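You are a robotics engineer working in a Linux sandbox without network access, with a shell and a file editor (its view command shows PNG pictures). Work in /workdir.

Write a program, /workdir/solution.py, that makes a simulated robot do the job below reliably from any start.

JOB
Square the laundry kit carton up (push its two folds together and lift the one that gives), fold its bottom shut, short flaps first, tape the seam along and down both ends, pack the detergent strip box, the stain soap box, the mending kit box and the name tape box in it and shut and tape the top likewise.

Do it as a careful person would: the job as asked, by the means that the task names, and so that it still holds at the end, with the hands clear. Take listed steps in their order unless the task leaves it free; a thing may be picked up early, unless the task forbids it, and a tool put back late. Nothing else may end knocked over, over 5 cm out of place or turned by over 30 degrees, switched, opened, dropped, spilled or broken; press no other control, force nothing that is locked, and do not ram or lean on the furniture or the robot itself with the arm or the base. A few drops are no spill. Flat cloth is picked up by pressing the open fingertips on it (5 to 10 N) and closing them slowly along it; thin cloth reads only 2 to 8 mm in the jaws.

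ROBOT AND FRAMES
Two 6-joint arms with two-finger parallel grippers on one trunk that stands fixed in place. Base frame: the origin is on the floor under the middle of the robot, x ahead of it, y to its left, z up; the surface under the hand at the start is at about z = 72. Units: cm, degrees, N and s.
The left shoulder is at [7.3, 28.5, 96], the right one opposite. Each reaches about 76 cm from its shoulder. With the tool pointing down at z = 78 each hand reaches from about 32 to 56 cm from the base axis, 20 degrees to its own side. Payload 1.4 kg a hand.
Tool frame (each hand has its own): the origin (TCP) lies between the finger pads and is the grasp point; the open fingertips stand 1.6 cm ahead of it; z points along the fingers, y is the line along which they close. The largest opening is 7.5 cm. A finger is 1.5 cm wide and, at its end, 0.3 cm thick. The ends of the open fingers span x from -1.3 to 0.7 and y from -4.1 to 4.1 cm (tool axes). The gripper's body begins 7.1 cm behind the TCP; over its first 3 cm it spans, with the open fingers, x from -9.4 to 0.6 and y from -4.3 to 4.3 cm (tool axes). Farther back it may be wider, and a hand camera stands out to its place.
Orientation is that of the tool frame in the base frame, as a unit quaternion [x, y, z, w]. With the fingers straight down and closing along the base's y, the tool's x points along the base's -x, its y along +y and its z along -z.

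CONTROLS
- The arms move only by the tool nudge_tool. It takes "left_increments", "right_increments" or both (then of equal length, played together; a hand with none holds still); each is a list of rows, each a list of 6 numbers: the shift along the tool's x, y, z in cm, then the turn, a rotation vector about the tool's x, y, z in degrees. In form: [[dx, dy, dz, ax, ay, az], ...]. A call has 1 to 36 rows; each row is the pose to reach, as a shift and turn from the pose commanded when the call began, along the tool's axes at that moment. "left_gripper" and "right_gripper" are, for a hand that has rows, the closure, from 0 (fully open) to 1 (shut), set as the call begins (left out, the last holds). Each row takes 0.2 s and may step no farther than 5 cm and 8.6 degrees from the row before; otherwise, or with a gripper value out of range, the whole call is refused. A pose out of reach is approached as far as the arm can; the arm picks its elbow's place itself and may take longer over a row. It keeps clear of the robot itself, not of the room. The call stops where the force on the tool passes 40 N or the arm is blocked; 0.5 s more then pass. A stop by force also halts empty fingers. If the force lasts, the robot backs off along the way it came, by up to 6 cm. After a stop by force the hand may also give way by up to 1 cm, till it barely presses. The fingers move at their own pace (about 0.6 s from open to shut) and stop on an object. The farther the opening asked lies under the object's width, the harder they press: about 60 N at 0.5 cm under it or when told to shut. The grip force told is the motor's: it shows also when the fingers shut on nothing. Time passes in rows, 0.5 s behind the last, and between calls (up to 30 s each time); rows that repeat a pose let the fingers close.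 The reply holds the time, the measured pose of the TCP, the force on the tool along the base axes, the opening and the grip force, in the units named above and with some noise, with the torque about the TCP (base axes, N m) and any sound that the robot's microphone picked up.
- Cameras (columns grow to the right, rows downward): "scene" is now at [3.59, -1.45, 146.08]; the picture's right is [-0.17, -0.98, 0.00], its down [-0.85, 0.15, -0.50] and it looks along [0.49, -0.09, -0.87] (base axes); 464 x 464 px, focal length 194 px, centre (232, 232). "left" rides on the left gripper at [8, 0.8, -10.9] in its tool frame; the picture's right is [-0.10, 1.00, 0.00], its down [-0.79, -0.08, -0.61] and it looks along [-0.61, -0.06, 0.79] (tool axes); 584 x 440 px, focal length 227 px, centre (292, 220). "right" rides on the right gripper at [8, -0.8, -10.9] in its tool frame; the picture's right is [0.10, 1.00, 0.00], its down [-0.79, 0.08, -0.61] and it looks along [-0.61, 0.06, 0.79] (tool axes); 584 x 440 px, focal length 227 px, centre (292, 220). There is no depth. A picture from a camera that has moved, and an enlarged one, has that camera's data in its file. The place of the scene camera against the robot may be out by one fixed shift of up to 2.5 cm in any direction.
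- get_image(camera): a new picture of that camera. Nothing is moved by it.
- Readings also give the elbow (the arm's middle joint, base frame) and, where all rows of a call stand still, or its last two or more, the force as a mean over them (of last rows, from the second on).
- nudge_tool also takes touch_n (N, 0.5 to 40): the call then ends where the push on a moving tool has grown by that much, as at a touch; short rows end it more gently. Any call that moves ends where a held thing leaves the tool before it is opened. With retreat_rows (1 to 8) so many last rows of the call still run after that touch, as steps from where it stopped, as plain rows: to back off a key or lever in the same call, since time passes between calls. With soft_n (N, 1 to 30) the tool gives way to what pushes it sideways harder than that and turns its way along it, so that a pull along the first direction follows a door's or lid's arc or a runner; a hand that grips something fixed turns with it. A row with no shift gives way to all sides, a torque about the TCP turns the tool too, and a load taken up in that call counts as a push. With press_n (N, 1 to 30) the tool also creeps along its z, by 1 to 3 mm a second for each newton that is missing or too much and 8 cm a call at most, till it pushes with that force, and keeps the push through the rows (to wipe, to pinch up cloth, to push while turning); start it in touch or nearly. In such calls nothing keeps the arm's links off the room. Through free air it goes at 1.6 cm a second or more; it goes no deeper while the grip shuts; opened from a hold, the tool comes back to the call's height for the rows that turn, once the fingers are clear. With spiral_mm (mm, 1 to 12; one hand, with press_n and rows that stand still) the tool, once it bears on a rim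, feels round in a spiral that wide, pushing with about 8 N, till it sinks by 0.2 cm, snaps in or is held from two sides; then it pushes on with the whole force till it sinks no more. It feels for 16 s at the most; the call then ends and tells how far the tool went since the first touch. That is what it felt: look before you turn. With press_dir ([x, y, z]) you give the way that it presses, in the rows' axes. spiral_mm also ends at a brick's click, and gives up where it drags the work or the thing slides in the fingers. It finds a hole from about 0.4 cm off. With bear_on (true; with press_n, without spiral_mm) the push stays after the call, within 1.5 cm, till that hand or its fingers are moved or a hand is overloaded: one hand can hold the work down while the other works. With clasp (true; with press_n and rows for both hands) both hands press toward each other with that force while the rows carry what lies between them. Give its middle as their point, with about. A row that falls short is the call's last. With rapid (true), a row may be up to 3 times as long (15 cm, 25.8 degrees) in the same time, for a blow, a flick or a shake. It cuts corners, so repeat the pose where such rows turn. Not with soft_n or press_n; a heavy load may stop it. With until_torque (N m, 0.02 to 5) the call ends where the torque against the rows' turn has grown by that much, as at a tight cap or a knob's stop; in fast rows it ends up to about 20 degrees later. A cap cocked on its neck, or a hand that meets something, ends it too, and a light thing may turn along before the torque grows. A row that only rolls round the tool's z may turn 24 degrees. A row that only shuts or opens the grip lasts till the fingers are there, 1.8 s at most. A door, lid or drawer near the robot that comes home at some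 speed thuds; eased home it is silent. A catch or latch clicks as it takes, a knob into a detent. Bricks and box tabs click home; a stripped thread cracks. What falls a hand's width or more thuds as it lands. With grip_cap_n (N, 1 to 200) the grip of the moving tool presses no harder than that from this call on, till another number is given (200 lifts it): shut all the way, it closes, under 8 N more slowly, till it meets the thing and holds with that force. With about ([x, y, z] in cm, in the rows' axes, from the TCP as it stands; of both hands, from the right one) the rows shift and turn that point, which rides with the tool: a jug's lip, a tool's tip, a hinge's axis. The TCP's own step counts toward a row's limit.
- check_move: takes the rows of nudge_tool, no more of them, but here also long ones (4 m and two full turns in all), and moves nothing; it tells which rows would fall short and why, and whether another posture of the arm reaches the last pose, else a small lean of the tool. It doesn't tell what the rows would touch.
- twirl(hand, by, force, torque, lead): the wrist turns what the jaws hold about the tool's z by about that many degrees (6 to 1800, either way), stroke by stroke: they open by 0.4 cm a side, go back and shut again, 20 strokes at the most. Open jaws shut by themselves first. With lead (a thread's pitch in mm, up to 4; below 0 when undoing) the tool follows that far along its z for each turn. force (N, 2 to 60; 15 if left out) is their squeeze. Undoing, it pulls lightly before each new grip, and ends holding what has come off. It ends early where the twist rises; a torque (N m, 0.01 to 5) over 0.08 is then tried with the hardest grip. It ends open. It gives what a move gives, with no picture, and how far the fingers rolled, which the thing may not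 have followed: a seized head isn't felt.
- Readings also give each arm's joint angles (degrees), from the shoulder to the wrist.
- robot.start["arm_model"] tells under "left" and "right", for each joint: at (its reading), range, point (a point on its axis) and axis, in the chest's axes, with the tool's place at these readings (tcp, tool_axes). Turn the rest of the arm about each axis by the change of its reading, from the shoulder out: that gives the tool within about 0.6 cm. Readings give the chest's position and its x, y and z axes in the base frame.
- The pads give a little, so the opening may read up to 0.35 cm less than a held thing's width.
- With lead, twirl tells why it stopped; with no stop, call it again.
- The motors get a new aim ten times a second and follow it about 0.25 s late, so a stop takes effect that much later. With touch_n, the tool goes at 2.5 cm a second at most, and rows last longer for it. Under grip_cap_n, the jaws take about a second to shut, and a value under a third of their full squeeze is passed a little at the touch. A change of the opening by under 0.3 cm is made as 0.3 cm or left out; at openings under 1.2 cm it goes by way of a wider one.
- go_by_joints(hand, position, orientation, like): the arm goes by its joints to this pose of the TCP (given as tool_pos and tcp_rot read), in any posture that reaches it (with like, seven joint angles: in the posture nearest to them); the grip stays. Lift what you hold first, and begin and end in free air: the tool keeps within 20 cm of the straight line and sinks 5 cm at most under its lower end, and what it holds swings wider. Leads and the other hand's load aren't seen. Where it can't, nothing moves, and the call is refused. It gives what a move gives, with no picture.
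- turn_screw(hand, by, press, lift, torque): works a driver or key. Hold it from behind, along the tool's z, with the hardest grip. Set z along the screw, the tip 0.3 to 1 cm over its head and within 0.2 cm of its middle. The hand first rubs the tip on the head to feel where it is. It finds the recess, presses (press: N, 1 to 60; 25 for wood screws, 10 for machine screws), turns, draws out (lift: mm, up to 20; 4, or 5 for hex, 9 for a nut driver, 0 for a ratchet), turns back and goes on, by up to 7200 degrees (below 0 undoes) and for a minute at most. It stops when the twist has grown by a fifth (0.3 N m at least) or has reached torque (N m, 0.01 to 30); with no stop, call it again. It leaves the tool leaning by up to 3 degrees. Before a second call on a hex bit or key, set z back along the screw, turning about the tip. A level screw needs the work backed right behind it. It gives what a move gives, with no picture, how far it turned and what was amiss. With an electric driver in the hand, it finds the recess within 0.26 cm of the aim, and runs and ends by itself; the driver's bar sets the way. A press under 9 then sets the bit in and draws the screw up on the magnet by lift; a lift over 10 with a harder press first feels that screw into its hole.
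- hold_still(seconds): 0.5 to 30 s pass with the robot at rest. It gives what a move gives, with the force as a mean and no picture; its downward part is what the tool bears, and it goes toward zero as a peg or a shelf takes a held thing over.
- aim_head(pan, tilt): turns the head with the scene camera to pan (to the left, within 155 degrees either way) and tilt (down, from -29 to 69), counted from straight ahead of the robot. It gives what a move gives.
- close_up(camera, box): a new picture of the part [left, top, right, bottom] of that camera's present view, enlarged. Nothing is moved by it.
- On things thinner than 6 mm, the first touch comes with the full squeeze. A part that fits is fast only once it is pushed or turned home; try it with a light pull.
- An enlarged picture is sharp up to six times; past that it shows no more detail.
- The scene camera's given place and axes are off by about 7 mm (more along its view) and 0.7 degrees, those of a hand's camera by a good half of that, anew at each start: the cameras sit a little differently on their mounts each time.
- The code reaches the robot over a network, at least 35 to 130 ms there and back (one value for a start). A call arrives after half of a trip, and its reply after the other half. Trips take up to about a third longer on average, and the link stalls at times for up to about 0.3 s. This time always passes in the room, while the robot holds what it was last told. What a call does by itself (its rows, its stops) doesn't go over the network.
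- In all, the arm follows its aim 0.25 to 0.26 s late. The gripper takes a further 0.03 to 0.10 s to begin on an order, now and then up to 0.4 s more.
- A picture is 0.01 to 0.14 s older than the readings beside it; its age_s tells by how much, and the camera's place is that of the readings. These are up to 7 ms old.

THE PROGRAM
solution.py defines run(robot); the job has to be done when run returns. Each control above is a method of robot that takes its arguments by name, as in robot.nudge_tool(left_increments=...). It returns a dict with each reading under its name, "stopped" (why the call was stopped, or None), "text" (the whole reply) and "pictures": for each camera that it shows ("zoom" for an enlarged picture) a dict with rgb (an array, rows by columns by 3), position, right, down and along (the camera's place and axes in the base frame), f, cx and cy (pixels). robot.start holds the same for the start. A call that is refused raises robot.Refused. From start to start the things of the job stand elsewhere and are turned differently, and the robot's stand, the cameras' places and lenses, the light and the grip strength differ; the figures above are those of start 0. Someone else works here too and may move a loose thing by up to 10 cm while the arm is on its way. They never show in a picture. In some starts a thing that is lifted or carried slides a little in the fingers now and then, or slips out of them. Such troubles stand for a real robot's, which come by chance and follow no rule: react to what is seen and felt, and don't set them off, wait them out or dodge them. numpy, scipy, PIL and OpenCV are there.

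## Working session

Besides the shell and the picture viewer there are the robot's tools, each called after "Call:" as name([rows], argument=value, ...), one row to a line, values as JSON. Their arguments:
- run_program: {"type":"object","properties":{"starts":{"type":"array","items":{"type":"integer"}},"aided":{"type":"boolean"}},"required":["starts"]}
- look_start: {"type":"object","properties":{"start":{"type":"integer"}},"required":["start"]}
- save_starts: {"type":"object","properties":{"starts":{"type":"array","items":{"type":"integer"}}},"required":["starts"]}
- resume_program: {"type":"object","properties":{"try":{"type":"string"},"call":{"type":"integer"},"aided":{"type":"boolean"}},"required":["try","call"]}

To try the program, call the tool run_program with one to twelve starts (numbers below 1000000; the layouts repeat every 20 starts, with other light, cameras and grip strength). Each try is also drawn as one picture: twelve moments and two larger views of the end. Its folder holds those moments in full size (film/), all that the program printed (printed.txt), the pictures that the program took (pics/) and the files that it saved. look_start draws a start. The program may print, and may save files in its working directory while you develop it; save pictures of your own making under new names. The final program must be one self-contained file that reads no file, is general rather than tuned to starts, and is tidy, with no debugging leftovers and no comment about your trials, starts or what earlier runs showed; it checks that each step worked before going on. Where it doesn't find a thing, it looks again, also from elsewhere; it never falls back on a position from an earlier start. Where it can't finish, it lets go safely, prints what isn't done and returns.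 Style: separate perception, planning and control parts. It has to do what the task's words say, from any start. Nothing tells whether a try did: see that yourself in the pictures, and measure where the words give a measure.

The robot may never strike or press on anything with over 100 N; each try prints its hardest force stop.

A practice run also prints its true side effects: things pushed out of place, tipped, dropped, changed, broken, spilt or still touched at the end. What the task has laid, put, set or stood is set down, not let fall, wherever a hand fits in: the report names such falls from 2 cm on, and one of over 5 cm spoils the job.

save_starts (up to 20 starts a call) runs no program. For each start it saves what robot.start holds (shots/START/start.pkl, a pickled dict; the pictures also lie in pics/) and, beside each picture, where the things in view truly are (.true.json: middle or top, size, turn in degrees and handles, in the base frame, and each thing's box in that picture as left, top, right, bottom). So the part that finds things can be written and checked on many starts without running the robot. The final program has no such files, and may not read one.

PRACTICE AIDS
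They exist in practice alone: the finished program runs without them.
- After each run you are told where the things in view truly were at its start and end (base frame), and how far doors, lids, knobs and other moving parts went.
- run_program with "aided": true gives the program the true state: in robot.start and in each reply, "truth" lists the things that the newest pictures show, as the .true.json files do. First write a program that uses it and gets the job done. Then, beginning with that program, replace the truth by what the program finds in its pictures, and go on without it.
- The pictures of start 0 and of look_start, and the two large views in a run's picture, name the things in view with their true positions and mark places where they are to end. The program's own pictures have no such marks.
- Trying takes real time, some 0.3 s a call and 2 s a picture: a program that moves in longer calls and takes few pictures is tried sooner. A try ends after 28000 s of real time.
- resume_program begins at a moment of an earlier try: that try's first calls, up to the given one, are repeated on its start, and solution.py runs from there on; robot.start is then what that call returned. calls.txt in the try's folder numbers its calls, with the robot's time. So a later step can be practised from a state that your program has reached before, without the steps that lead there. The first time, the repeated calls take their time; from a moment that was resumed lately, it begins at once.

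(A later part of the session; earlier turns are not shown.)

```bash
cd /workdir; ls; wc -l lib/*; cat mk; cat lib/i_flaps.py; cat lib/x3.py
```

```text
cam.pkl
dev
dry.py
lib
mk
mk.sh
mont.py
off.py
pics
runs
shots
solution.py
start0
t.py
t_cam.py
t_cam2.py
t_cam3.py
t_first.py
t_gun.py
t_things.py
v
  247 lib/a_geo.py
  134 lib/b_shapes.py
  313 lib/c_see.py
  137 lib/d_room.py
  123 lib/dbg.py
  164 lib/e_ctl.py
  284 lib/f_cell.py
  125 lib/g_square.py
  184 lib/h_turn.py
   97 lib/i_flaps.py
   26 lib/x1.py
    9 lib/x2.py
    3 lib/x3.py
 1846 total
#!/bin/bash
cd /workdir; f=""; for a in "$@"; do f="$f $(ls lib/$a*.py | head -1)"; done; cat $f > solution.py; python3 -c "import ast;ast.parse(open('solution.py').read())"


class Folding(Turning):
    """Folding the upper flaps of the standing carton shut, each hand from its own side of the seam."""
    # A fingertip's ways: how far out from the middle and how high over the rim, the tool's lean and the push in N.
    SHORT = ((14.0, 9.5, 36, 0), (13.8, 5.0, 36, 0), (11.8, 5.0, 35, 0), (9.9, 4.9, 33, 1), (7.9, 3.8, 30, 1), (6.6, 1.9, 27, 1),
             (6.3, 0.0, 25, 0), (6.6, -2.0, 22, -1), (7.3, -3.4, 18, -2), (8.3, -4.1, 15, -3), (9.0, -4.5, 13, -4), (9.5, -4.7, 12, -5))
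    LONG = ((12.0, 11.0, 34, 0), (11.5, 6.3, 28, 0), (8.8, 5.9, 26, 1), (7.3, 5.3, 28, 3), (6.0, 4.9, 32, 3), (4.6, 4.2, 38, 2),
            (3.4, 2.8, 44, 1), (2.9, 0.6, 46, 0))

    def seam(self):
        """A frame in the middle of the carton's rim, x along the seam and away from the robot."""
        return level(self.carton['x'], self.carton['y'], wrapped(self.carton['yaw'], 180), BOARD_Z + self.carton.rim)

    def plan_flaps(self, options, steps, at, touch=()):
        """For each hand, what gives its poses for some steps; `at(arm, *choice, *step)` is a hand's pose."""
        tasks = [(options, lambda *c, arm=arm: [at(arm, *c, *step[:3]) for step in steps]) for arm in self.arms.values()]
        choices = self.plan_both(*tasks, but=[self.carton], touch=touch)
        return [lambda *steps, arm=arm, c=c: [at(arm, *c, *step) for step in steps] for arm, c in zip(self.arms.values(), choices)]

    def plan_shorts(self):
        S, (T, half) = self.seam(), self.carton.changed(**{'long+': -12, 'long-': -12}).parts()

        def at(arm, yaw, tilt, out, height, lean, push=0.0, down=0.0):
            R = rot(Y, tilt * arm.way) @ tool_down(-arm.way * yaw, lean)
            tip = [-arm.way * out, arm.way * np.interp(height, (-3.5, 2), (2.8, 0.5)), height - 0.4]
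            return arm.kin.straining(S @ tip_at(R, tip), push * arm.way * S[:3, 0] - down * Z)

        return self.plan_flaps(variants((85, 72, 98, 60), (0, 7, -7, 14)), self.SHORT, at, [Block(T[i], half[i]) for i in (5, 7)])

    def plan_longs(self, places=(0, -2, 2)):
        S = self.seam()

        def at(arm, yaw, along, out, height, lean, push=0.0, down=0.0):
            T = S @ tip_at(tool_down(-arm.way * yaw, lean), [along, arm.way * out, height])
            return arm.kin.straining(T, -push * arm.way * S[:3, 1] - down * Z)

        return self.plan_flaps(variants((80, 65, 95, 50), places), self.LONG, at)

    def fold_shorts(self, packed):
        """Fold the short flaps far past the level, so that they stay there; over the goods the left hand holds its flap."""
        left, right = self.plan_shorts()
        leaving = (7.4, -3.0, 19), (7.0, 0, 25), (7.0, 4, 30), (7.0, 11, 40)
        self.go_both(*left(self.SHORT[0]), *right(self.SHORT[0]), 0.0)
        self.move(left(*self.SHORT[1:7]), right(*self.SHORT[1:7]), speed=5)
        if packed:
            self.move(left(*self.SHORT[7:9]), speed=2, touch_n=6)
            self.move(self.left.kin.straining(self.left.pose, -7 * Z), speed=2)
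        self.move(None if packed else left(*self.SHORT[7:]), right(*self.SHORT[7:]), speed=3, hold=2)
        self.wait(20)
        self.move(None if packed else left(*leaving), right(*leaving), speed=7)
        if packed:
            self.left.busy = True
            _, folding = self.plan_longs((3, 4.5))
            self.go('right', *folding(self.LONG[0]))
            self.move(right=folding(*self.LONG[1:6]), speed=4)
            self.move(left=left((6.5, 0, 25), (6.5, 4, 30), (6.5, 11, 40)), speed=7)
            self.left.busy = False
            self.move(right=folding(*self.LONG[6:]), speed=4, hold=10)
            self.move(right=folding((3.3, 2.6, 44), (5, 6, 44), (9, 12, 40)), speed=8)

    def fold_longs(self):
        """Fold both long flaps at once and press their creases; False if they were held up by the short ones."""
        left, right = self.plan_longs()
        self.go_both(*left(self.LONG[0]), *right(self.LONG[0]), 0.0)
        self.move(left(*self.LONG[1:5]), right(*self.LONG[1:5]), speed=4, hold=2)
        across = self.seam()[:3, 1]
        folded = (self.left.tip - self.right.tip) @ across < 14.5
        if folded:
            self.move(left(*self.LONG[5:]), right(*self.LONG[5:]), speed=4)
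            self.move(left((2.9, 0.4, 46, 0, 10)), right((2.9, 0.4, 46, 0, 10)), speed=2)
            self.wait(20)
        leaving = ((3.3, 2.6, 44), (5, 6, 44), (9, 12, 40)) if folded else ((10, 6, 30), (11, 12, 34))
        self.move(left(*leaving), right(*leaving), speed=8)
        return folded

    def find_flaps(self, short, long, span=3.0, turn=8.0):
        """Find the carton with its upper flaps at about these angles; returns the long flaps' angles."""
        expected = self.carton.changed(spread=90, yaw=wrapped(self.carton['yaw'], 180), **dict(zip(Carton.UPPER, (short, long) * 2)))
        views = self.watch(expected)
        carton = search(expected, views, span, turn, 1.0)[0]
        for _ in range(2):
            for part, name in ((5, 'long+'), (7, 'long-')):
                carton = scan(carton, name, np.arange(-15, 92, 5), views, [part])
            carton, rating = fitted(carton, views, 1.5, 5, self.loose([self.carton]), **{'long+': 6, 'long-': 6})
        self.carton = carton
        if rating < 0.5:
            self.find_carton(carton, **{'long+': 10, 'long-': 10})
        return self.carton['long+'], self.carton['long-']

    def fold_shut(self, packed):
        for _ in range(4):
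            self.fold_shorts(packed)
            folded = self.fold_longs()
            if min(self.find_flaps(88, 52 * folded)) > 35:
                return
        raise Failed('the flaps do not fold shut')
def run(robot):
    g=resumed(Folding,robot); Rig.VERBOSE=Rig.SPLIT=True; g.ref=g.seam(); g.body=2
    steps(g,lambda: g.fold_shorts(False),g.fold_longs)
```

```bash
cd /workdir; cat lib/a_geo.py lib/e_ctl.py
```

```text
import itertools
import math
import re

import cv2
import numpy as np
from scipy.spatial.transform import Rotation

# ======================================================================================
# Geometry (cm, degrees; a pose is a 4 x 4 matrix)
# ======================================================================================

X, Y, Z = np.eye(3)


def unit(v):
    v = np.asarray(v, float)
    return v / np.linalg.norm(v, axis=-1, keepdims=True)


def sin(degrees):
    return math.sin(math.radians(degrees))


def cos(degrees):
    return math.cos(math.radians(degrees))


def wrapped(degrees, period=360.0):
    return (degrees + period / 2) % period - period / 2


def spun(vector):
    """Rotation matrix of a rotation vector."""
    return cv2.Rodrigues(np.radians(np.asarray(vector, float)))[0]


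def rot(axis, degrees):
    return spun(np.asarray(axis, float) * degrees)


def rotvec(R):
    return Rotation.from_matrix(R).as_rotvec(degrees=True)


def squared(R):
    """The rotation nearest to a matrix."""
    u, _, vt = np.linalg.svd(R)
    return u @ vt


def pose(R=None, p=(0, 0, 0)):
    T = np.eye(4)
    if R is not None:
        T[:3, :3] = R
    T[:3, 3] = p
    return T


def level(x, y, yaw, z):
    return pose(rot(Z, yaw), (x, y, z))


def heading(v):
    return math.degrees(math.atan2(v[1], v[0]))


def inv(T):
    return pose(T[:3, :3].T, -T[:3, :3].T @ T[:3, 3])


def apply(T, points):
    return np.asarray(points, float) @ T[:3, :3].T + T[:3, 3]


def shifted(T, v):
    return pose(T[:3, :3], T[:3, 3] + np.asarray(v, float))


def turned(T, axis, degrees, about):
    R, about = rot(axis, degrees), np.asarray(about, float)
    return pose(R, about - R @ about) @ T


def between(A, B, s):
    return pose(A[:3, :3] @ spun(rotvec(A[:3, :3].T @ B[:3, :3]) * s), A[:3, 3] * (1 - s) + B[:3, 3] * s)


def gap(A, B):
    """Distance and angle between two poses."""
    turn = (np.sum(A[:3, :3] * B[:3, :3]) - 1) / 2
    return float(np.linalg.norm(A[:3, 3] - B[:3, 3])), math.degrees(math.acos(min(1.0, max(-1.0, turn))))


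# ======================================================================================
# The robot's shape and kinematics
# ======================================================================================

TIP = np.array([-0.3, 0, 1.6])
OPEN = 7.5
FINGER = np.array([[-0.3, 0.2, 1.1, 0.5], [-0.5, 0.5, -1.2, 1.0], [-2.6, 0.7, -2.8, 1.0], [-0.6, 0.9, -4.2, 1.3],
                   [-5.0, 1.0, -5.0, 1.3], [-8.8, 1.1, -6.8, 1.6], [-0.6, 1.2, -6.8, 1.4]])
PALM = np.array([[-1.8, 2.2, -8.8, 2.3], [-1.8, -2.2, -8.8, 2.3], [-7.0, 2.2, -8.8, 2.3], [-7.0, -2.2, -8.8, 2.3],
                 [-4.4, 0, -12.5, 3.2], [-4.4, 0, -17.0, 3.6], [1.5, 0, -12.5, 1.2], [5.0, 0, -12.5, 1.2],
                 [9.0, 0, -12.3, 2.1]])
SHUT = np.vstack([np.linspace([x0, y0 * side, 1.6], [x1, y1 * side, -7.1], 18)
                  for side in (1, -1) for x0, x1, y0, y1 in ((0.7, 0.6, 0.3, 2.0), (-1.0, -9.4, 0.3, 2.8))])
FINGER_ENDS = 8
HAND_BALLS = 2 * len(FINGER) + len(PALM)


def hand_balls(opening):
    """Balls (x, y, z, radius) that fill the hand, the fingers' ends first."""
    finger = FINGER + [0, opening / 2, 0, 0]
    return np.vstack([np.stack([finger, finger * [1, -1, 1, 1]], 1).reshape(-1, 4), PALM])


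def limbs(balls):
    """An arm's balls in convex groups; the first three are what its own camera sees of it."""
    return [balls[0:14:2], balls[1:14:2], balls[14:20], balls[20:23], balls[[19, 23, 24, 25]], balls[25:30], balls[29:32]]


def placed(T, balls):
    centres = balls[:, :3] @ np.swapaxes(T[..., :3, :3], -1, -2) + T[..., None, :3, 3]
    return np.concatenate([centres, np.broadcast_to(balls[:, 3:], centres.shape[:-1] + (1,))], -1)


def tool_down(yaw=0.0, lean=0.0, tilt=0.0):
    """Tool axes pointing down, the fingers leant forward and tilted to the left, then turned by yaw."""
    return rot(Z, yaw) @ rot(X, tilt) @ rot(Y, 180 - lean)


def leant(yaw, lean, toward):
    """Tool axes pointing down and turned by yaw, the fingers then leant toward a heading."""
    return rot(rot(Z, toward) @ Y, -lean) @ tool_down(yaw)


def bulge(R, toward, height):
    """How far the shut fingers stand out beyond their tip, toward a wall that rises `height` above the tip."""
    points = (SHUT - TIP) @ R.T
    return float((points[points[:, 2] <= max(height, 1.0)] @ toward).max())


def tip_at(R, p, tip=TIP):
    return pose(R, np.asarray(p, float) - R @ tip)


class Kinematics:
    """One arm in the base frame: yaw, three pitches, wrist yaw and roll. Takes arrays of postures and poses."""
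    USED = [0, 1, 3, 4, 5, 6]
    STRAIGHT = np.array([0.0, 0.0, 90.0, 0.0, 90.0, 0.0])
    STRETCHED = 37.5  # the elbow's least angle
    STIFFNESS = np.array([3.5, 4.5, 4.5, 0.28, 0.27, 0.13])  # N m per degree

    def __init__(self, model, chest):
        self.range = np.array(model['range'], float)[self.USED]
        self.range[2, 0] = self.STRETCHED
        self.anchor(np.array(model['at'])[self.USED], np.array(model['point'])[self.USED] + chest,
                    unit([model['axis'][i] for i in self.USED]),
                    pose(squared(np.array(model['tool_axes']).T), np.array(model['tcp']) + chest))
        self.anchor(self.STRAIGHT, *self.chain(self.STRAIGHT))
        p, a = self.points, self.axes
        self.base, self.shoulder = p[0, :2], np.array([p[1, 0] - p[0, 0], p[1, 2]])
        self.upper, self.fore = (np.linalg.norm((p[i + 1] - p[i])[::2]) for i in (1, 2))
        self.fore_rise = math.atan2(p[3, 2] - p[2, 2], p[3, 0] - p[2, 0])
        self.wrist = p[4, 0] - p[3, 0]
        self.wrist_in_tool = apply(inv(self.home), [p[4, 0], p[3, 1], p[3, 2]])
        self.signs = np.sign([a[0, 2], a[4, 2], a[5, 0]])
        shoulder, elbow, wrist = (np.array([p[i, 0], p[0, 1], p[i, 2]]) for i in (1, 2, 3))
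        root = np.array([elbow[0], elbow[1], wrist[2]])
        self.links = [(3, np.array([[*(wrist + self.wrist * X + 5.5 * Z), 3.6], [*(wrist + 2 * X + 2 * Z), 3.8]])),
                      (2, np.array([[*(wrist + (root - wrist) * s), r]
                                    for s, r in ((0, 4.0), (0.25, 3.6), (0.5, 3.6), (0.75, 3.8), (1, 4.5))])),
                      (1, np.array([[*elbow, 5.0], [*((elbow + shoulder) / 2), 4.0]]))]

    def anchor(self, at, points, axes, home):
        self.at, self.points, self.axes, self.home = at, points, axes, home
        self.skew = np.array([np.cross(np.eye(3), axis) for axis in axes])

    def motions(self, q):
        """How each link has moved from the anchor posture."""
        a = np.radians(np.asarray(q, float) - self.at)[..., None, None]
        R = np.eye(3) + np.sin(a) * self.skew + (1 - np.cos(a)) * (self.skew @ self.skew)
        M = np.zeros(R.shape[:-2] + (4, 4))
        M[..., :3, :3], M[..., :3, 3], M[..., 3, 3] = R, self.points - (R @ self.points[..., None])[..., 0], 1
        for i in range(1, 6):
            M[..., i, :, :] = M[..., i - 1, :, :] @ M[..., i, :, :]
        return M

    def chain(self, q):
        """A point on each joint's axis, the axes and the tool's pose in one posture."""
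        M = self.motions(q)
        points = (M[:, :3, :3] @ self.points[..., None])[..., 0] + M[:, :3, 3]
        return points, (M[:, :3, :3] @ self.axes[..., None])[..., 0], M[5] @ self.home

    def forward(self, q):
        return self.motions(q)[..., 5, :, :] @ self.home

    def solve(self, T, farthest=np.inf):
        """Joint angles (elbow up, limits ignored); not a number where a pose is out of reach."""
        T = np.asarray(T, float)
        w = T[..., :3, :3] @ self.wrist_in_tool + T[..., :3, 3]
        dx, dy = w[..., 0] - self.base[0], w[..., 1] - self.base[1]
        yaw = np.arctan2(dy, dx)
        c, s = np.cos(yaw), np.sin(yaw)
        (xa, xb, xc), (za, zb, zc) = ((c * T[..., 0, i] + s * T[..., 1, i], c * T[..., 1, i] - s * T[..., 0, i],
                                       T[..., 2, i]) for i in (0, 2))
        pitch, side = np.arctan2(-zc, za), np.arcsin(np.clip(zb, -1, 1))
        cp, sp = np.cos(pitch), np.sin(pitch)
        roll = np.arctan2(xb * np.cos(side) - (xa * cp - xc * sp) * np.sin(side), -(xa * sp + xc * cp))
        r, h = np.hypot(dx, dy) - self.wrist * cp - self.shoulder[0], w[..., 2] + self.wrist * sp - self.shoulder[1]
        d = np.minimum(np.hypot(r, h), farthest)
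        r, h = r * d / np.hypot(r, h), h * d / np.hypot(r, h)
        with np.errstate(invalid='ignore'):
            lift = np.arctan2(h, r) + np.arccos((self.upper ** 2 + d * d - self.fore ** 2) / (2 * self.upper * d))
            lift = (lift + np.pi / 2) % (2 * np.pi) - np.pi / 2
            shoulder = np.pi / 2 - lift
            elbow = self.fore_rise - np.arctan2(h - self.upper * np.sin(lift), r - self.upper * np.cos(lift)) - shoulder
            bend = (pitch - shoulder - elbow + np.pi) % (2 * np.pi) - np.pi
        a, b, c = self.signs
        return self.STRAIGHT + np.degrees(np.stack([a * yaw, shoulder, elbow, bend, b * side, c * roll], -1))

    def margin(self, q):
        """Degrees left to the nearest joint limit."""
        return np.nan_to_num(np.minimum(q - self.range[:, 0], self.range[:, 1] - q).min(-1), nan=-180.0)

    def reachable(self, T):
        """Poses, each replaced by one near it if it lies beyond the arm's limits."""
        points = self.chain([0, 0, self.range[2, 0] + 1, 0, 90, 0])[0]
        q = np.clip(self.solve(T, np.linalg.norm((points[3] - points[1])[::2])), self.range[:, 0] + 1, self.range[:, 1] - 1)
        return np.where(((self.margin(self.solve(T)) > 1) | np.isnan(q).any(-1))[..., None, None], T, self.forward(np.nan_to_num(q)))

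    def balls(self, q, opening=0.0, load=None):
        """Balls that fill the hand, the arm and what it holds."""
        M = self.motions(np.nan_to_num(q))
        tool = M[..., 5, :, :] @ self.home
        parts = [placed(tool, hand_balls(opening))] + [placed(M[..., i, :, :], balls) for i, balls in self.links]
        return np.concatenate(parts + ([] if load is None else [placed(tool, load)]), -2)

    def straining(self, T, force, point=TIP):
        """The pose to command so that the soft arm stands at T and pushes with a force at a point of the tool."""
        q = self.solve(T)
        if np.isnan(q).any():
            return T
        points, axes, tool = self.chain(q)
        torques = np.cross(axes, apply(T, point) - points) @ np.asarray(force, float) / 100
        return self.forward(q + torques / self.STIFFNESS) @ inv(tool) @ T


# ======================================================================================
# Control
# ======================================================================================

class Failed(Exception):
    """A step could not be done."""


class Arm:
    """One arm's state. Its poses are the true ones: `offsets` is what its joints stand off their readings."""

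    def __init__(self, side, start):
        self.side, self.way = side, 1 if side == 'left' else -1
        self.kin = Kinematics(start['arm_model'][side], np.array(start['chest position']))
        self.offsets, self.load, self.busy, self.astray = np.zeros(6), None, False, False
        self.read(start)
        self.aim = self.pose.copy()
        self.mount = inv(self.pose) @ camera_pose(start['pictures'][side])

    def offset(self, T, sign):
        q = self.kin.solve(T)
        moved = self.kin.forward(np.nan_to_num(q) + sign * self.offsets)
        return np.where(np.isnan(q).any(-1)[..., None, None], T, moved)

    def calibrate(self, offsets, mount):
        aim, now = self.offset(np.array([self.aim, self.pose]), -1)
        self.kin.range = self.kin.range + offsets[:, None]
        self.offsets, self.q, self.mount = self.offsets + offsets, self.q + offsets, self.mount @ mount
        self.aim, self.pose = self.offset(np.array([aim, now]), 1)

    def read(self, reply):
        s = self.side
        self.pose = self.offset(pose(Rotation.from_quat(reply[s + '_tcp_rot']).as_matrix(), reply[s + '_tool_pos']), 1)
        self.force = np.array(reply[s + '_wrist_force'], float)
        self.width = reply[s + '_width']
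        self.q = np.array(reply[s + '_joint angles'])[Kinematics.USED] + self.offsets

    @property
    def tip(self):
        return apply(self.pose, TIP)

    def balls(self):
        return self.kin.balls(self.q, self.width, self.load)


class Rig:
    """The robot, commanded by absolute poses."""

    def __init__(self, robot):
        self.robot = robot
        self.left, self.right = Arm('left', robot.start), Arm('right', robot.start)
        self.arms = {'left': self.left, 'right': self.right}
        self.reply = robot.start
        self.heard = []

    def other(self, side):
        return self.right if side == 'left' else self.left

    def call(self, name, **arguments):
        reply = getattr(self.robot, name)(**arguments)
        if 'left_tool_pos' in reply:
            self.reply = reply
            for arm in self.arms.values():
                arm.read(reply)
        if reply.get('heard'):
            self.heard.append(str(reply['heard']))
        return reply

    def settle(self, side):
        """After a stop, tell an arm in free air its aim afresh, so that the steps that follow count from a known pose."""
        arm = self.arms[side]
        if arm.astray:
            aim = arm.kin.reachable(shifted(arm.pose, 0.5 * Z))
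            told = arm.offset(aim, -1)
            try:
                self.call('go_by_joints', hand=side, position=told[:3, 3].tolist(),
                          orientation=Rotation.from_matrix(told[:3, :3]).as_quat().tolist(), like=self.reply[side + '_joint angles'])
                arm.aim, arm.astray = aim, False
            except self.robot.Refused:
                arm.aim = arm.pose.copy()

    def wait(self, seconds):
        self.call('hold_still', seconds=seconds)

    def move(self, left=None, right=None, speed=15.0, spin=35.0, grip=None, hold=0, **options):
        """Run the hands through their waypoints together; returns why it stopped early, or None."""
        paths = {side: [self.arms[side].aim, *self.arms[side].kin.reachable(np.reshape(way, (-1, 4, 4)))]
                 for side, way in (('left', left), ('right', right)) if way is not None}
        legs = max(len(path) for path in paths.values())
        paths = {side: path + [path[-1]] * (legs - len(path)) for side, path in paths.items()}
        rows = {side: [] for side in paths}
        for i in range(1, legs):
            gaps = [gap(path[i - 1], path[i]) for path in paths.values()]
            n = max(1, math.ceil(max(max(d / min(0.2 * speed, 4.5), a / min(0.2 * spin, 8.0)) for d, a in gaps) - 1e-6))
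            for side, path in paths.items():
                rows[side] += [between(path[i - 1], path[i], (k + 1) / n) for k in range(n)]
        rows = {side: way + [way[-1]] * hold for side, way in rows.items()}
        total = len(next(iter(rows.values())))
        size = math.ceil(total / math.ceil(total / 36))
        for first in range(0, total, size):
            why = self.play({side: way[first:first + size] for side, way in rows.items()}, grip or {}, options)
            if why:
                return why
        return None

    def play(self, rows, grip, options):
        arguments = dict(options)
        for side, way in rows.items():
            told = self.arms[side].offset(np.array([self.arms[side].aim] + way), -1)
            steps = inv(told[0]) @ told[1:]
            arguments[side + '_increments'] = np.hstack([steps[:, :3, 3], rotvec(steps[:, :3, :3])]).round(3).tolist()
            if side in grip:
                arguments[side + '_gripper'] = float(np.clip(1 - grip[side] / OPEN, 0, 1))
        reply = self.call('nudge_tool', **arguments)
        short = [key for key in reply if 'out of reach' in key]
        if short:
            self.wait(0.6)
        for side, way in rows.items():
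            arm = self.arms[side]
            if any(side in key for key in short):
                arm.aim, arm.astray = arm.pose.copy(), True
            elif reply['stopped']:
                arm.aim, arm.astray = self.aim_after_stop(arm, [arm.aim] + way, reply['stopped']), True
            else:
                arm.aim = way[-1]
        return reply['stopped'] or (str(reply[short[0]]) if short else None)

    @staticmethod
    def aim_after_stop(arm, rows, why):
        """After a touch the command lies on the rows, as far along as the tool got; else it lies at the tool."""
        if "on the row's line" not in why:
            return arm.pose.copy()
        last = min(int(re.search(r'row (\d+)', why).group(1)), len(rows) - 1)
        near = [between(rows[i], rows[i + 1], s) for i in range(max(0, last - 4), last) for s in np.linspace(0, 1, 21)]
        return min(near, key=lambda T: np.hypot(*np.multiply(gap(T, arm.pose), (1, 0.1))))

    def servo(self, left=None, right=None, tries=3, within=0.3, limit=22.0, sideways=False, **options):
        """Bring the soft arms to poses by adding their present lag to the command; True when they got there."""
        goals = {side: T for side, T in (('left', left), ('right', right)) if T is not None}
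        for _ in range(tries):
            aims = {}
            for side, T in goals.items():
                arm = self.arms[side]
                lag = arm.aim[:3, 3] - arm.pose[:3, 3]
                if sideways:
                    lag[2] = np.clip(lag[2], -0.8, 1.2)
                aims[side] = pose(arm.aim[:3, :3] @ arm.pose[:3, :3].T @ T[:3, :3], T[:3, 3] + lag)
            if self.move(**aims, **options):
                return False
            misses = [self.arms[side].tip - apply(T, TIP) for side, T in goals.items()]
            if max(np.linalg.norm(miss[:2] if sideways else miss) for miss in misses) < within:
                return True
            if max(np.linalg.norm(self.arms[side].force) for side in goals) > limit:
                break
        return False

    def follow(self, side, postures, goal, **options):
        """Move one arm along straight lines of its joints to a pose."""
        kin, way = self.arms[side].kin, []
        for a, b in zip(postures, postures[1:]):
            way += list(kin.forward(np.linspace(a, b, int(np.abs(b - a).max() / 5.5) + 2)[1:]))
        return self.move(**{side: way[:-1] + [goal]}, **{'speed': 22, 'spin': 42, **options})
```

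```bash
cd /workdir; cat lib/b_shapes.py lib/d_room.py
```

```text
# ======================================================================================
# The things of the job, as models made of boxes
# ======================================================================================

BOARD_Z = 72.9
HALF = np.array([11.36, 7.86])    # half the carton's outer length and width
PLY, WALL, FLAP = 0.18, 5.05, 7.7  # half the card's thickness, half a wall's height, a flap's length
CORNERS = np.array(list(itertools.product((-1, 1), repeat=3)))


class Shape:
    """A thing with named parameters, the first three of which are its place and turn on the board."""
    COLOURS = ()
    SPACING = 1.2

    def __init__(self, x, y, yaw, **others):
        self.values = dict(x=x, y=y, yaw=yaw, **others)

    def __getitem__(self, name):
        return self.values[name]

    def changed(self, **values):
        twin = object.__new__(type(self))
        twin.__dict__.update(self.__dict__, values={**self.values, **values})
        return twin

    @property
    def foot(self):
        return level(self['x'], self['y'], self['yaw'], BOARD_Z)

    def parts(self):
        """The poses and half sizes of its boxes."""
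        raise NotImplementedError

    def corners(self):
        T, half = self.parts()
        return ((CORNERS * half[:, None]) @ np.swapaxes(T[:, :3, :3], 1, 2) + T[:, None, :3, 3]).reshape(-1, 3)

    def rings(self):
        """Round outlines: (part, height over the part's middle, radius)."""
        return []

    def bounds(self):
        """The pose and half sizes of an upright box round it."""
        corners = apply(inv(self.foot), self.corners())
        low, high = corners.min(0), corners.max(0)
        return self.foot @ pose(p=(low + high) / 2), (high - low) / 2


class Board(Shape):
    """The black face of the work board; x points away from the robot."""
    COLOURS = ('dark',)
    SPACING = 2.5

    def parts(self):
        return (self.foot @ pose(p=[0, 0, -0.01]))[None], np.array([[16.5, 43.5, 0.01]])


class Carton(Shape):
    """The carton. Its own x runs along the seams and its z along the tube, from the lower flaps to the upper ones.

    `stance` is 'lying' (on a long wall), 'stilts' (on its open lower flaps) or 'upright' (on the shut ones).
    `spread` is the angle between its walls; a flap's angle is 0 when open and 90 when shut."""
    COLOURS = ('card',)
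    UPPER, LOWER = ('short+', 'long+', 'short-', 'long-'), ('foot short+', 'foot long+', 'foot short-', 'foot long-')

    def __init__(self, x, y, yaw, stance, **angles):
        super().__init__(x, y, yaw, **{'spread': 90.0, **dict.fromkeys(self.UPPER + self.LOWER, 0.0), **angles})
        self.stance = stance

    @property
    def frame(self):
        if self.stance == 'lying':
            return self.foot @ pose(rot(X, 90), [0, 0, 7.5 * sin(self['spread']) + 2 * PLY])
        return shifted(self.foot, Z * (WALL + (FLAP if self.stance == 'stilts' else PLY)))

    @property
    def rim(self):
        """The height of the upper long flaps' hinges over the board."""
        return self.frame[2, 3] + WALL - BOARD_Z

    def parts(self):
        c, s = cos(self['spread']), sin(self['spread'])
        middle = np.array([[11, 0, 0], [-7.5 * c, 7.5 * s, 0], [-11, 0, 0], [7.5 * c, -7.5 * s, 0]])
        out = np.array([[s, c, 0], [0, 1, 0], [-s, -c, 0], [0, -1, 0]])
        along, middle, up = np.cross(out, Z), middle + PLY * out, np.tile(Z, (4, 1))
        T = np.tile(np.eye(4), (3, 4, 1, 1))
        T[0, :, :3] = np.stack([along, out, up, middle], -1)
        for i, (names, end) in enumerate(((self.UPPER, 1), (self.LOWER, -1)), 1):
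            angle = np.radians([self[name] for name in names])[:, None]
            way = end * up * np.cos(angle) - out * np.sin(angle)
            hinge = middle + end * up * np.array([[WALL - 0.4], [WALL]] * 2)
            T[i, :, :3] = np.stack([along, np.cross(way, along), way, hinge + way * FLAP / 2], -1)
        half = [[7.6, PLY, WALL], [11.1, PLY, WALL]] * 2 + [[7.2, PLY, FLAP / 2], [10.7, PLY, FLAP / 2]] * 4
        return self.frame @ T.reshape(-1, 4, 4), np.array(half)


class Packet(Shape):
    """One of the small boxes; x runs along it."""
    SPACING = 0.6
    KINDS = {'detergent strip box': ((12.0, 5.5, 2.8), 'teal'), 'stain soap box': ((8.5, 5.2, 3.0), 'yellow'),
             'mending kit box': ((8.0, 5.0, 2.2), 'red'), 'name tape box': ((9.0, 3.4, 2.4), 'blue')}

    def __init__(self, x, y, yaw, name, floor=0.0):
        super().__init__(x, y, yaw, floor=floor)
        self.name, self.half, self.COLOURS = name, np.array(self.KINDS[name][0]) / 2, self.KINDS[name][1:]

    @property
    def middle(self):
        return shifted(self.foot, Z * (self['floor'] + self.half[2]))

    def parts(self):
        return self.middle[None], self.half[None]


class Gun(Shape):
    """The tape gun on its side. The origin is under the roll's middle and x points from the handle to the roller."""
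    COLOURS = ('red', 'amber')
    SPACING = 0.8
    MIDDLE = 2.9
    ROLLER = np.array([10.7, -6.0, MIDDLE])
    HANDLE = np.array([-12.35, -2.6, MIDDLE])
    BALLS = np.array([[-17.5, -2.6, 2.9, 1.7], [-14, -2.6, 2.9, 1.7], [-10.5, -2.6, 2.9, 1.7], [-6, -3.5, 1, 2.2],
                      [10.7, -6, 1.5, 1.6], [10.7, -6, 4.3, 1.6], [5, -4, 1.2, 2.5], [5, -4, 4.3, 2.0], [9.5, -3, 2.9, 2]] +
                     [[3 * cos(a), 3 * sin(a), 2.9, 3.4] for a in range(0, 360, 60)])

    def parts(self):
        T = np.array([self.foot @ pose(p=self.HANDLE), self.foot @ pose(p=[0, 0, self.MIDDLE])])
        return T, np.array([[6.4, 1.15, 1.3], [3.9, 3.9, 2.4]])

    def rings(self):
        return [(1, 2.45, 5.45), (1, 2.5, 3.8)]


# ======================================================================================
# Planning: free space and routes
# ======================================================================================

class Block:
    """An obstacle: a box with a pose and half sizes."""

    def __init__(self, T, half):
        self.T, self.back, self.half = T, inv(T), np.asarray(half, float)

    def distance(self, balls):
        d = np.abs(apply(self.back, balls[..., :3])) - self.half
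        outside = np.sqrt((np.maximum(d, 0) ** 2).sum(-1))
        return (outside + np.minimum(d.max(-1), 0) - balls[..., 3]).min(-1)


class Cluster:
    """An obstacle made of balls."""

    def __init__(self, balls):
        self.balls = balls

    def distance(self, balls):
        p, q = balls[..., :3], self.balls[:, :3]
        d = np.sqrt(np.maximum((p * p).sum(-1)[..., None] + (q * q).sum(-1) - 2 * p @ q.T, 0))
        return ((d - self.balls[:, 3]).min(-1) - balls[..., 3]).min(-1)


def apart(a, b):
    """The least distance between two sets of balls, posture by posture."""
    d = np.linalg.norm(a[..., :, None, :3] - b[..., None, :, :3], axis=-1)
    return (d - a[..., :, None, 3] - b[..., None, :, 3]).min((-1, -2))


PLATFORM = Block(pose(p=[3.25, 0, 86.9]), [12.5, 42.0, 3.0])
MAST = Block(pose(p=[0, 0, 120]), [4, 4, 31])


def fences(board, margin=0.0):
    """The arms stay over the board: clear of the walls off its ends and of what stands behind it."""
    slope = pose(rot(Y, 17), [19.5, 0, 0]) @ pose(p=[20, 0, 10])
    return [Block(board @ pose(p=[0, 106, 30]), [150, 50 + margin, 100]), Block(board @ pose(p=[0, -106, 30]), [150, 50 + margin, 100]),
            Block(board @ slope, [20, 34, 18])]


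def room(kin, q, opening=0.0, avoid=(), touch=(), load=None):
    """For postures, the least of: cm to any obstacle, and fifths of the degrees to a joint limit.

    The fingers' ends and the load may meet the board and what is named in `touch`."""
    balls = kin.balls(q, opening, load)
    bulk = balls[..., FINGER_ENDS:balls.shape[-2] - (0 if load is None else len(load)), :]
    least = np.minimum(kin.margin(q) / 5, (bulk[..., 2] - bulk[..., 3]).min(-1) - BOARD_Z + 1)
    for obstacle in (PLATFORM, MAST, *avoid):
        least = np.minimum(least, obstacle.distance(balls))
    for obstacle in touch:
        least = np.minimum(least, obstacle.distance(bulk) + 1)
    return least


def route(kin, start, goal, opening, avoid, load=None, wanted=3.0):
    """Postures through which an arm gets from start to goal in straight lines of its joints, and the room left."""
    ends = room(kin, np.array([start, goal]), opening, avoid, load=load)
    reach = np.array([0.7, 0.6, 0.5, 0.35, 0.35, 0.2])

    def rate(ways, steps):
        s = np.linspace(0, 1, steps + 1)[1:, None]
        q = np.concatenate([ways[:, i, None] * (1 - s) + ways[:, i + 1, None] * s for i in range(ways.shape[1] - 1)], 1)
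        away = [np.linalg.norm((q - end) * reach, axis=-1) for end in (start, goal)]
        needed = np.minimum(wanted, np.minimum(*(e - 0.3 + 0.25 * np.maximum(d - 3, 0) for e, d in zip(ends, away))))
        lack = (needed - room(kin, q, opening, avoid, load=load)).max(1)
        return lack, np.linalg.norm(np.diff(ways, axis=1) * reach, axis=-1).sum(1)

    best = np.array([start, goal])
    lack = rate(best[None], 30)[0][0]
    chance = np.random.default_rng(0)
    for spread in (0.5, 1.0, 1.0, 1.6):
        if lack <= 0:
            break
        near = np.array([start * 0.85 + goal * 0.15, start * 0.15 + goal * 0.85]) if len(best) == 2 else best[1:3]
        shake = (chance.normal(size=(70, 1, 6)) + chance.normal(size=(70, 2, 6)) * 0.6) * [14, 16, 16, 20, 14, 22]
        vias = np.clip(near + shake * spread, kin.range[:, 0] + 16, kin.range[:, 1] - 16)
        ways = np.concatenate([np.broadcast_to(start, (70, 1, 6)), vias, np.broadcast_to(goal, (70, 1, 6))], 1)
        lacks, lengths = rate(ways, 10)
        i = np.argmin(np.maximum(lacks, 0) * 60 + lengths)
        if lacks[i] < lack:
            best, lack = ways[i], lacks[i]
    return best, wanted - max(lack, 0)


def variants(*axes):
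    """All combinations of some lists of values, each with a cost that grows with how late its values are listed."""
    return [(0.2 * sum(i for i, _ in combination), tuple(value for _, value in combination))
            for combination in itertools.product(*map(enumerate, axes))]


def choose(kin, options, poses_of, opening=0.0, avoid=(), touch=(), load=None, enough=4.0):
    """Options (cost, choice) with their merit and postures, best first; merit is the room left less the cost."""
    q = kin.solve(np.array([poses_of(*choice) for _, choice in options]))
    merit = np.full(len(options), -99.0)
    able = kin.margin(q).min(1) > -10
    if able.any():
        merit[able] = np.minimum(room(kin, q[able], opening, avoid, touch, load).min(1), enough)
    order = np.argsort(np.array([cost for cost, _ in options]) - merit)
    return [(merit[i] - options[i][0], merit[i], options[i][1], q[i]) for i in order]


def choose_pair(kins, ranked, opening=0.0, keep=14):
    """Of both hands' ranked options, the two that leave the most room, also to each other."""
    heads = [[(merit, left, choice, kin.balls(q, opening)) for merit, left, choice, q in options[:keep]]
             for kin, options in zip(kins, ranked)]
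    pairs = []
    for a, b in itertools.product(*heads):
        free = apart(a[3], b[3]).min() - 0.5
        pairs.append((min(a[0], b[0], free) + 0.2 * (a[0] + b[0]), min(a[1], b[1], free), a[2], b[2]))
    return max(pairs, key=lambda pair: pair[0])[1:]


def vantages(kin, mount, lens, points, avoid, near=22.0, far=42.0, steep=60.0):
    """Postures from which a hand's camera sees some points, and how good each is; `lens` is a view of that camera."""
    chance, n = np.random.default_rng(1), 9000
    azimuth, roll = chance.uniform(0, 2 * np.pi, (2, n, 1))
    rise, distance = np.radians(chance.uniform(30, 89, (n, 1))), chance.uniform(near, far, (n, 1))
    ray = np.hstack([np.cos(azimuth) * np.cos(rise), np.sin(azimuth) * np.cos(rise), -np.sin(rise)])
    side = unit(np.cross(ray, Z))
    side = side * np.cos(roll) + np.cross(ray, side) * np.sin(roll)
    T = np.tile(np.eye(4), (n, 1, 1))
    T[:, :3, :3] = np.stack([np.cross(side, ray), side, ray], -1) @ Rotation.from_rotvec(Y * chance.uniform(0.2, 0.45, (n, 1))).as_matrix()
    T[:, :3, 3] = points.mean(0) - ray * distance - T[:, :3, :3] @ mount[:3, 3]
    q = kin.solve(T)
    able = np.flatnonzero(kin.margin(q) > 10)
    able = able[room(kin, q[able], OPEN, avoid) > 2] if len(able) else able
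    seen = np.array([np.mean(lens.look_up(lens.clear, lens.project(points, eye)) *
                             ~hidden(eye[:3, 3], points, PLATFORM.T[None], PLATFORM.half[None] + 1)) for eye in T[able] @ mount])
    merit = 10 * seen - 0.05 * np.abs(np.degrees(rise[able, 0]) - steep) - 0.04 * distance[able, 0]
    return q[able], merit + (np.minimum(room(kin, q[able], OPEN, avoid), 4.5) if len(able) else 0)
```

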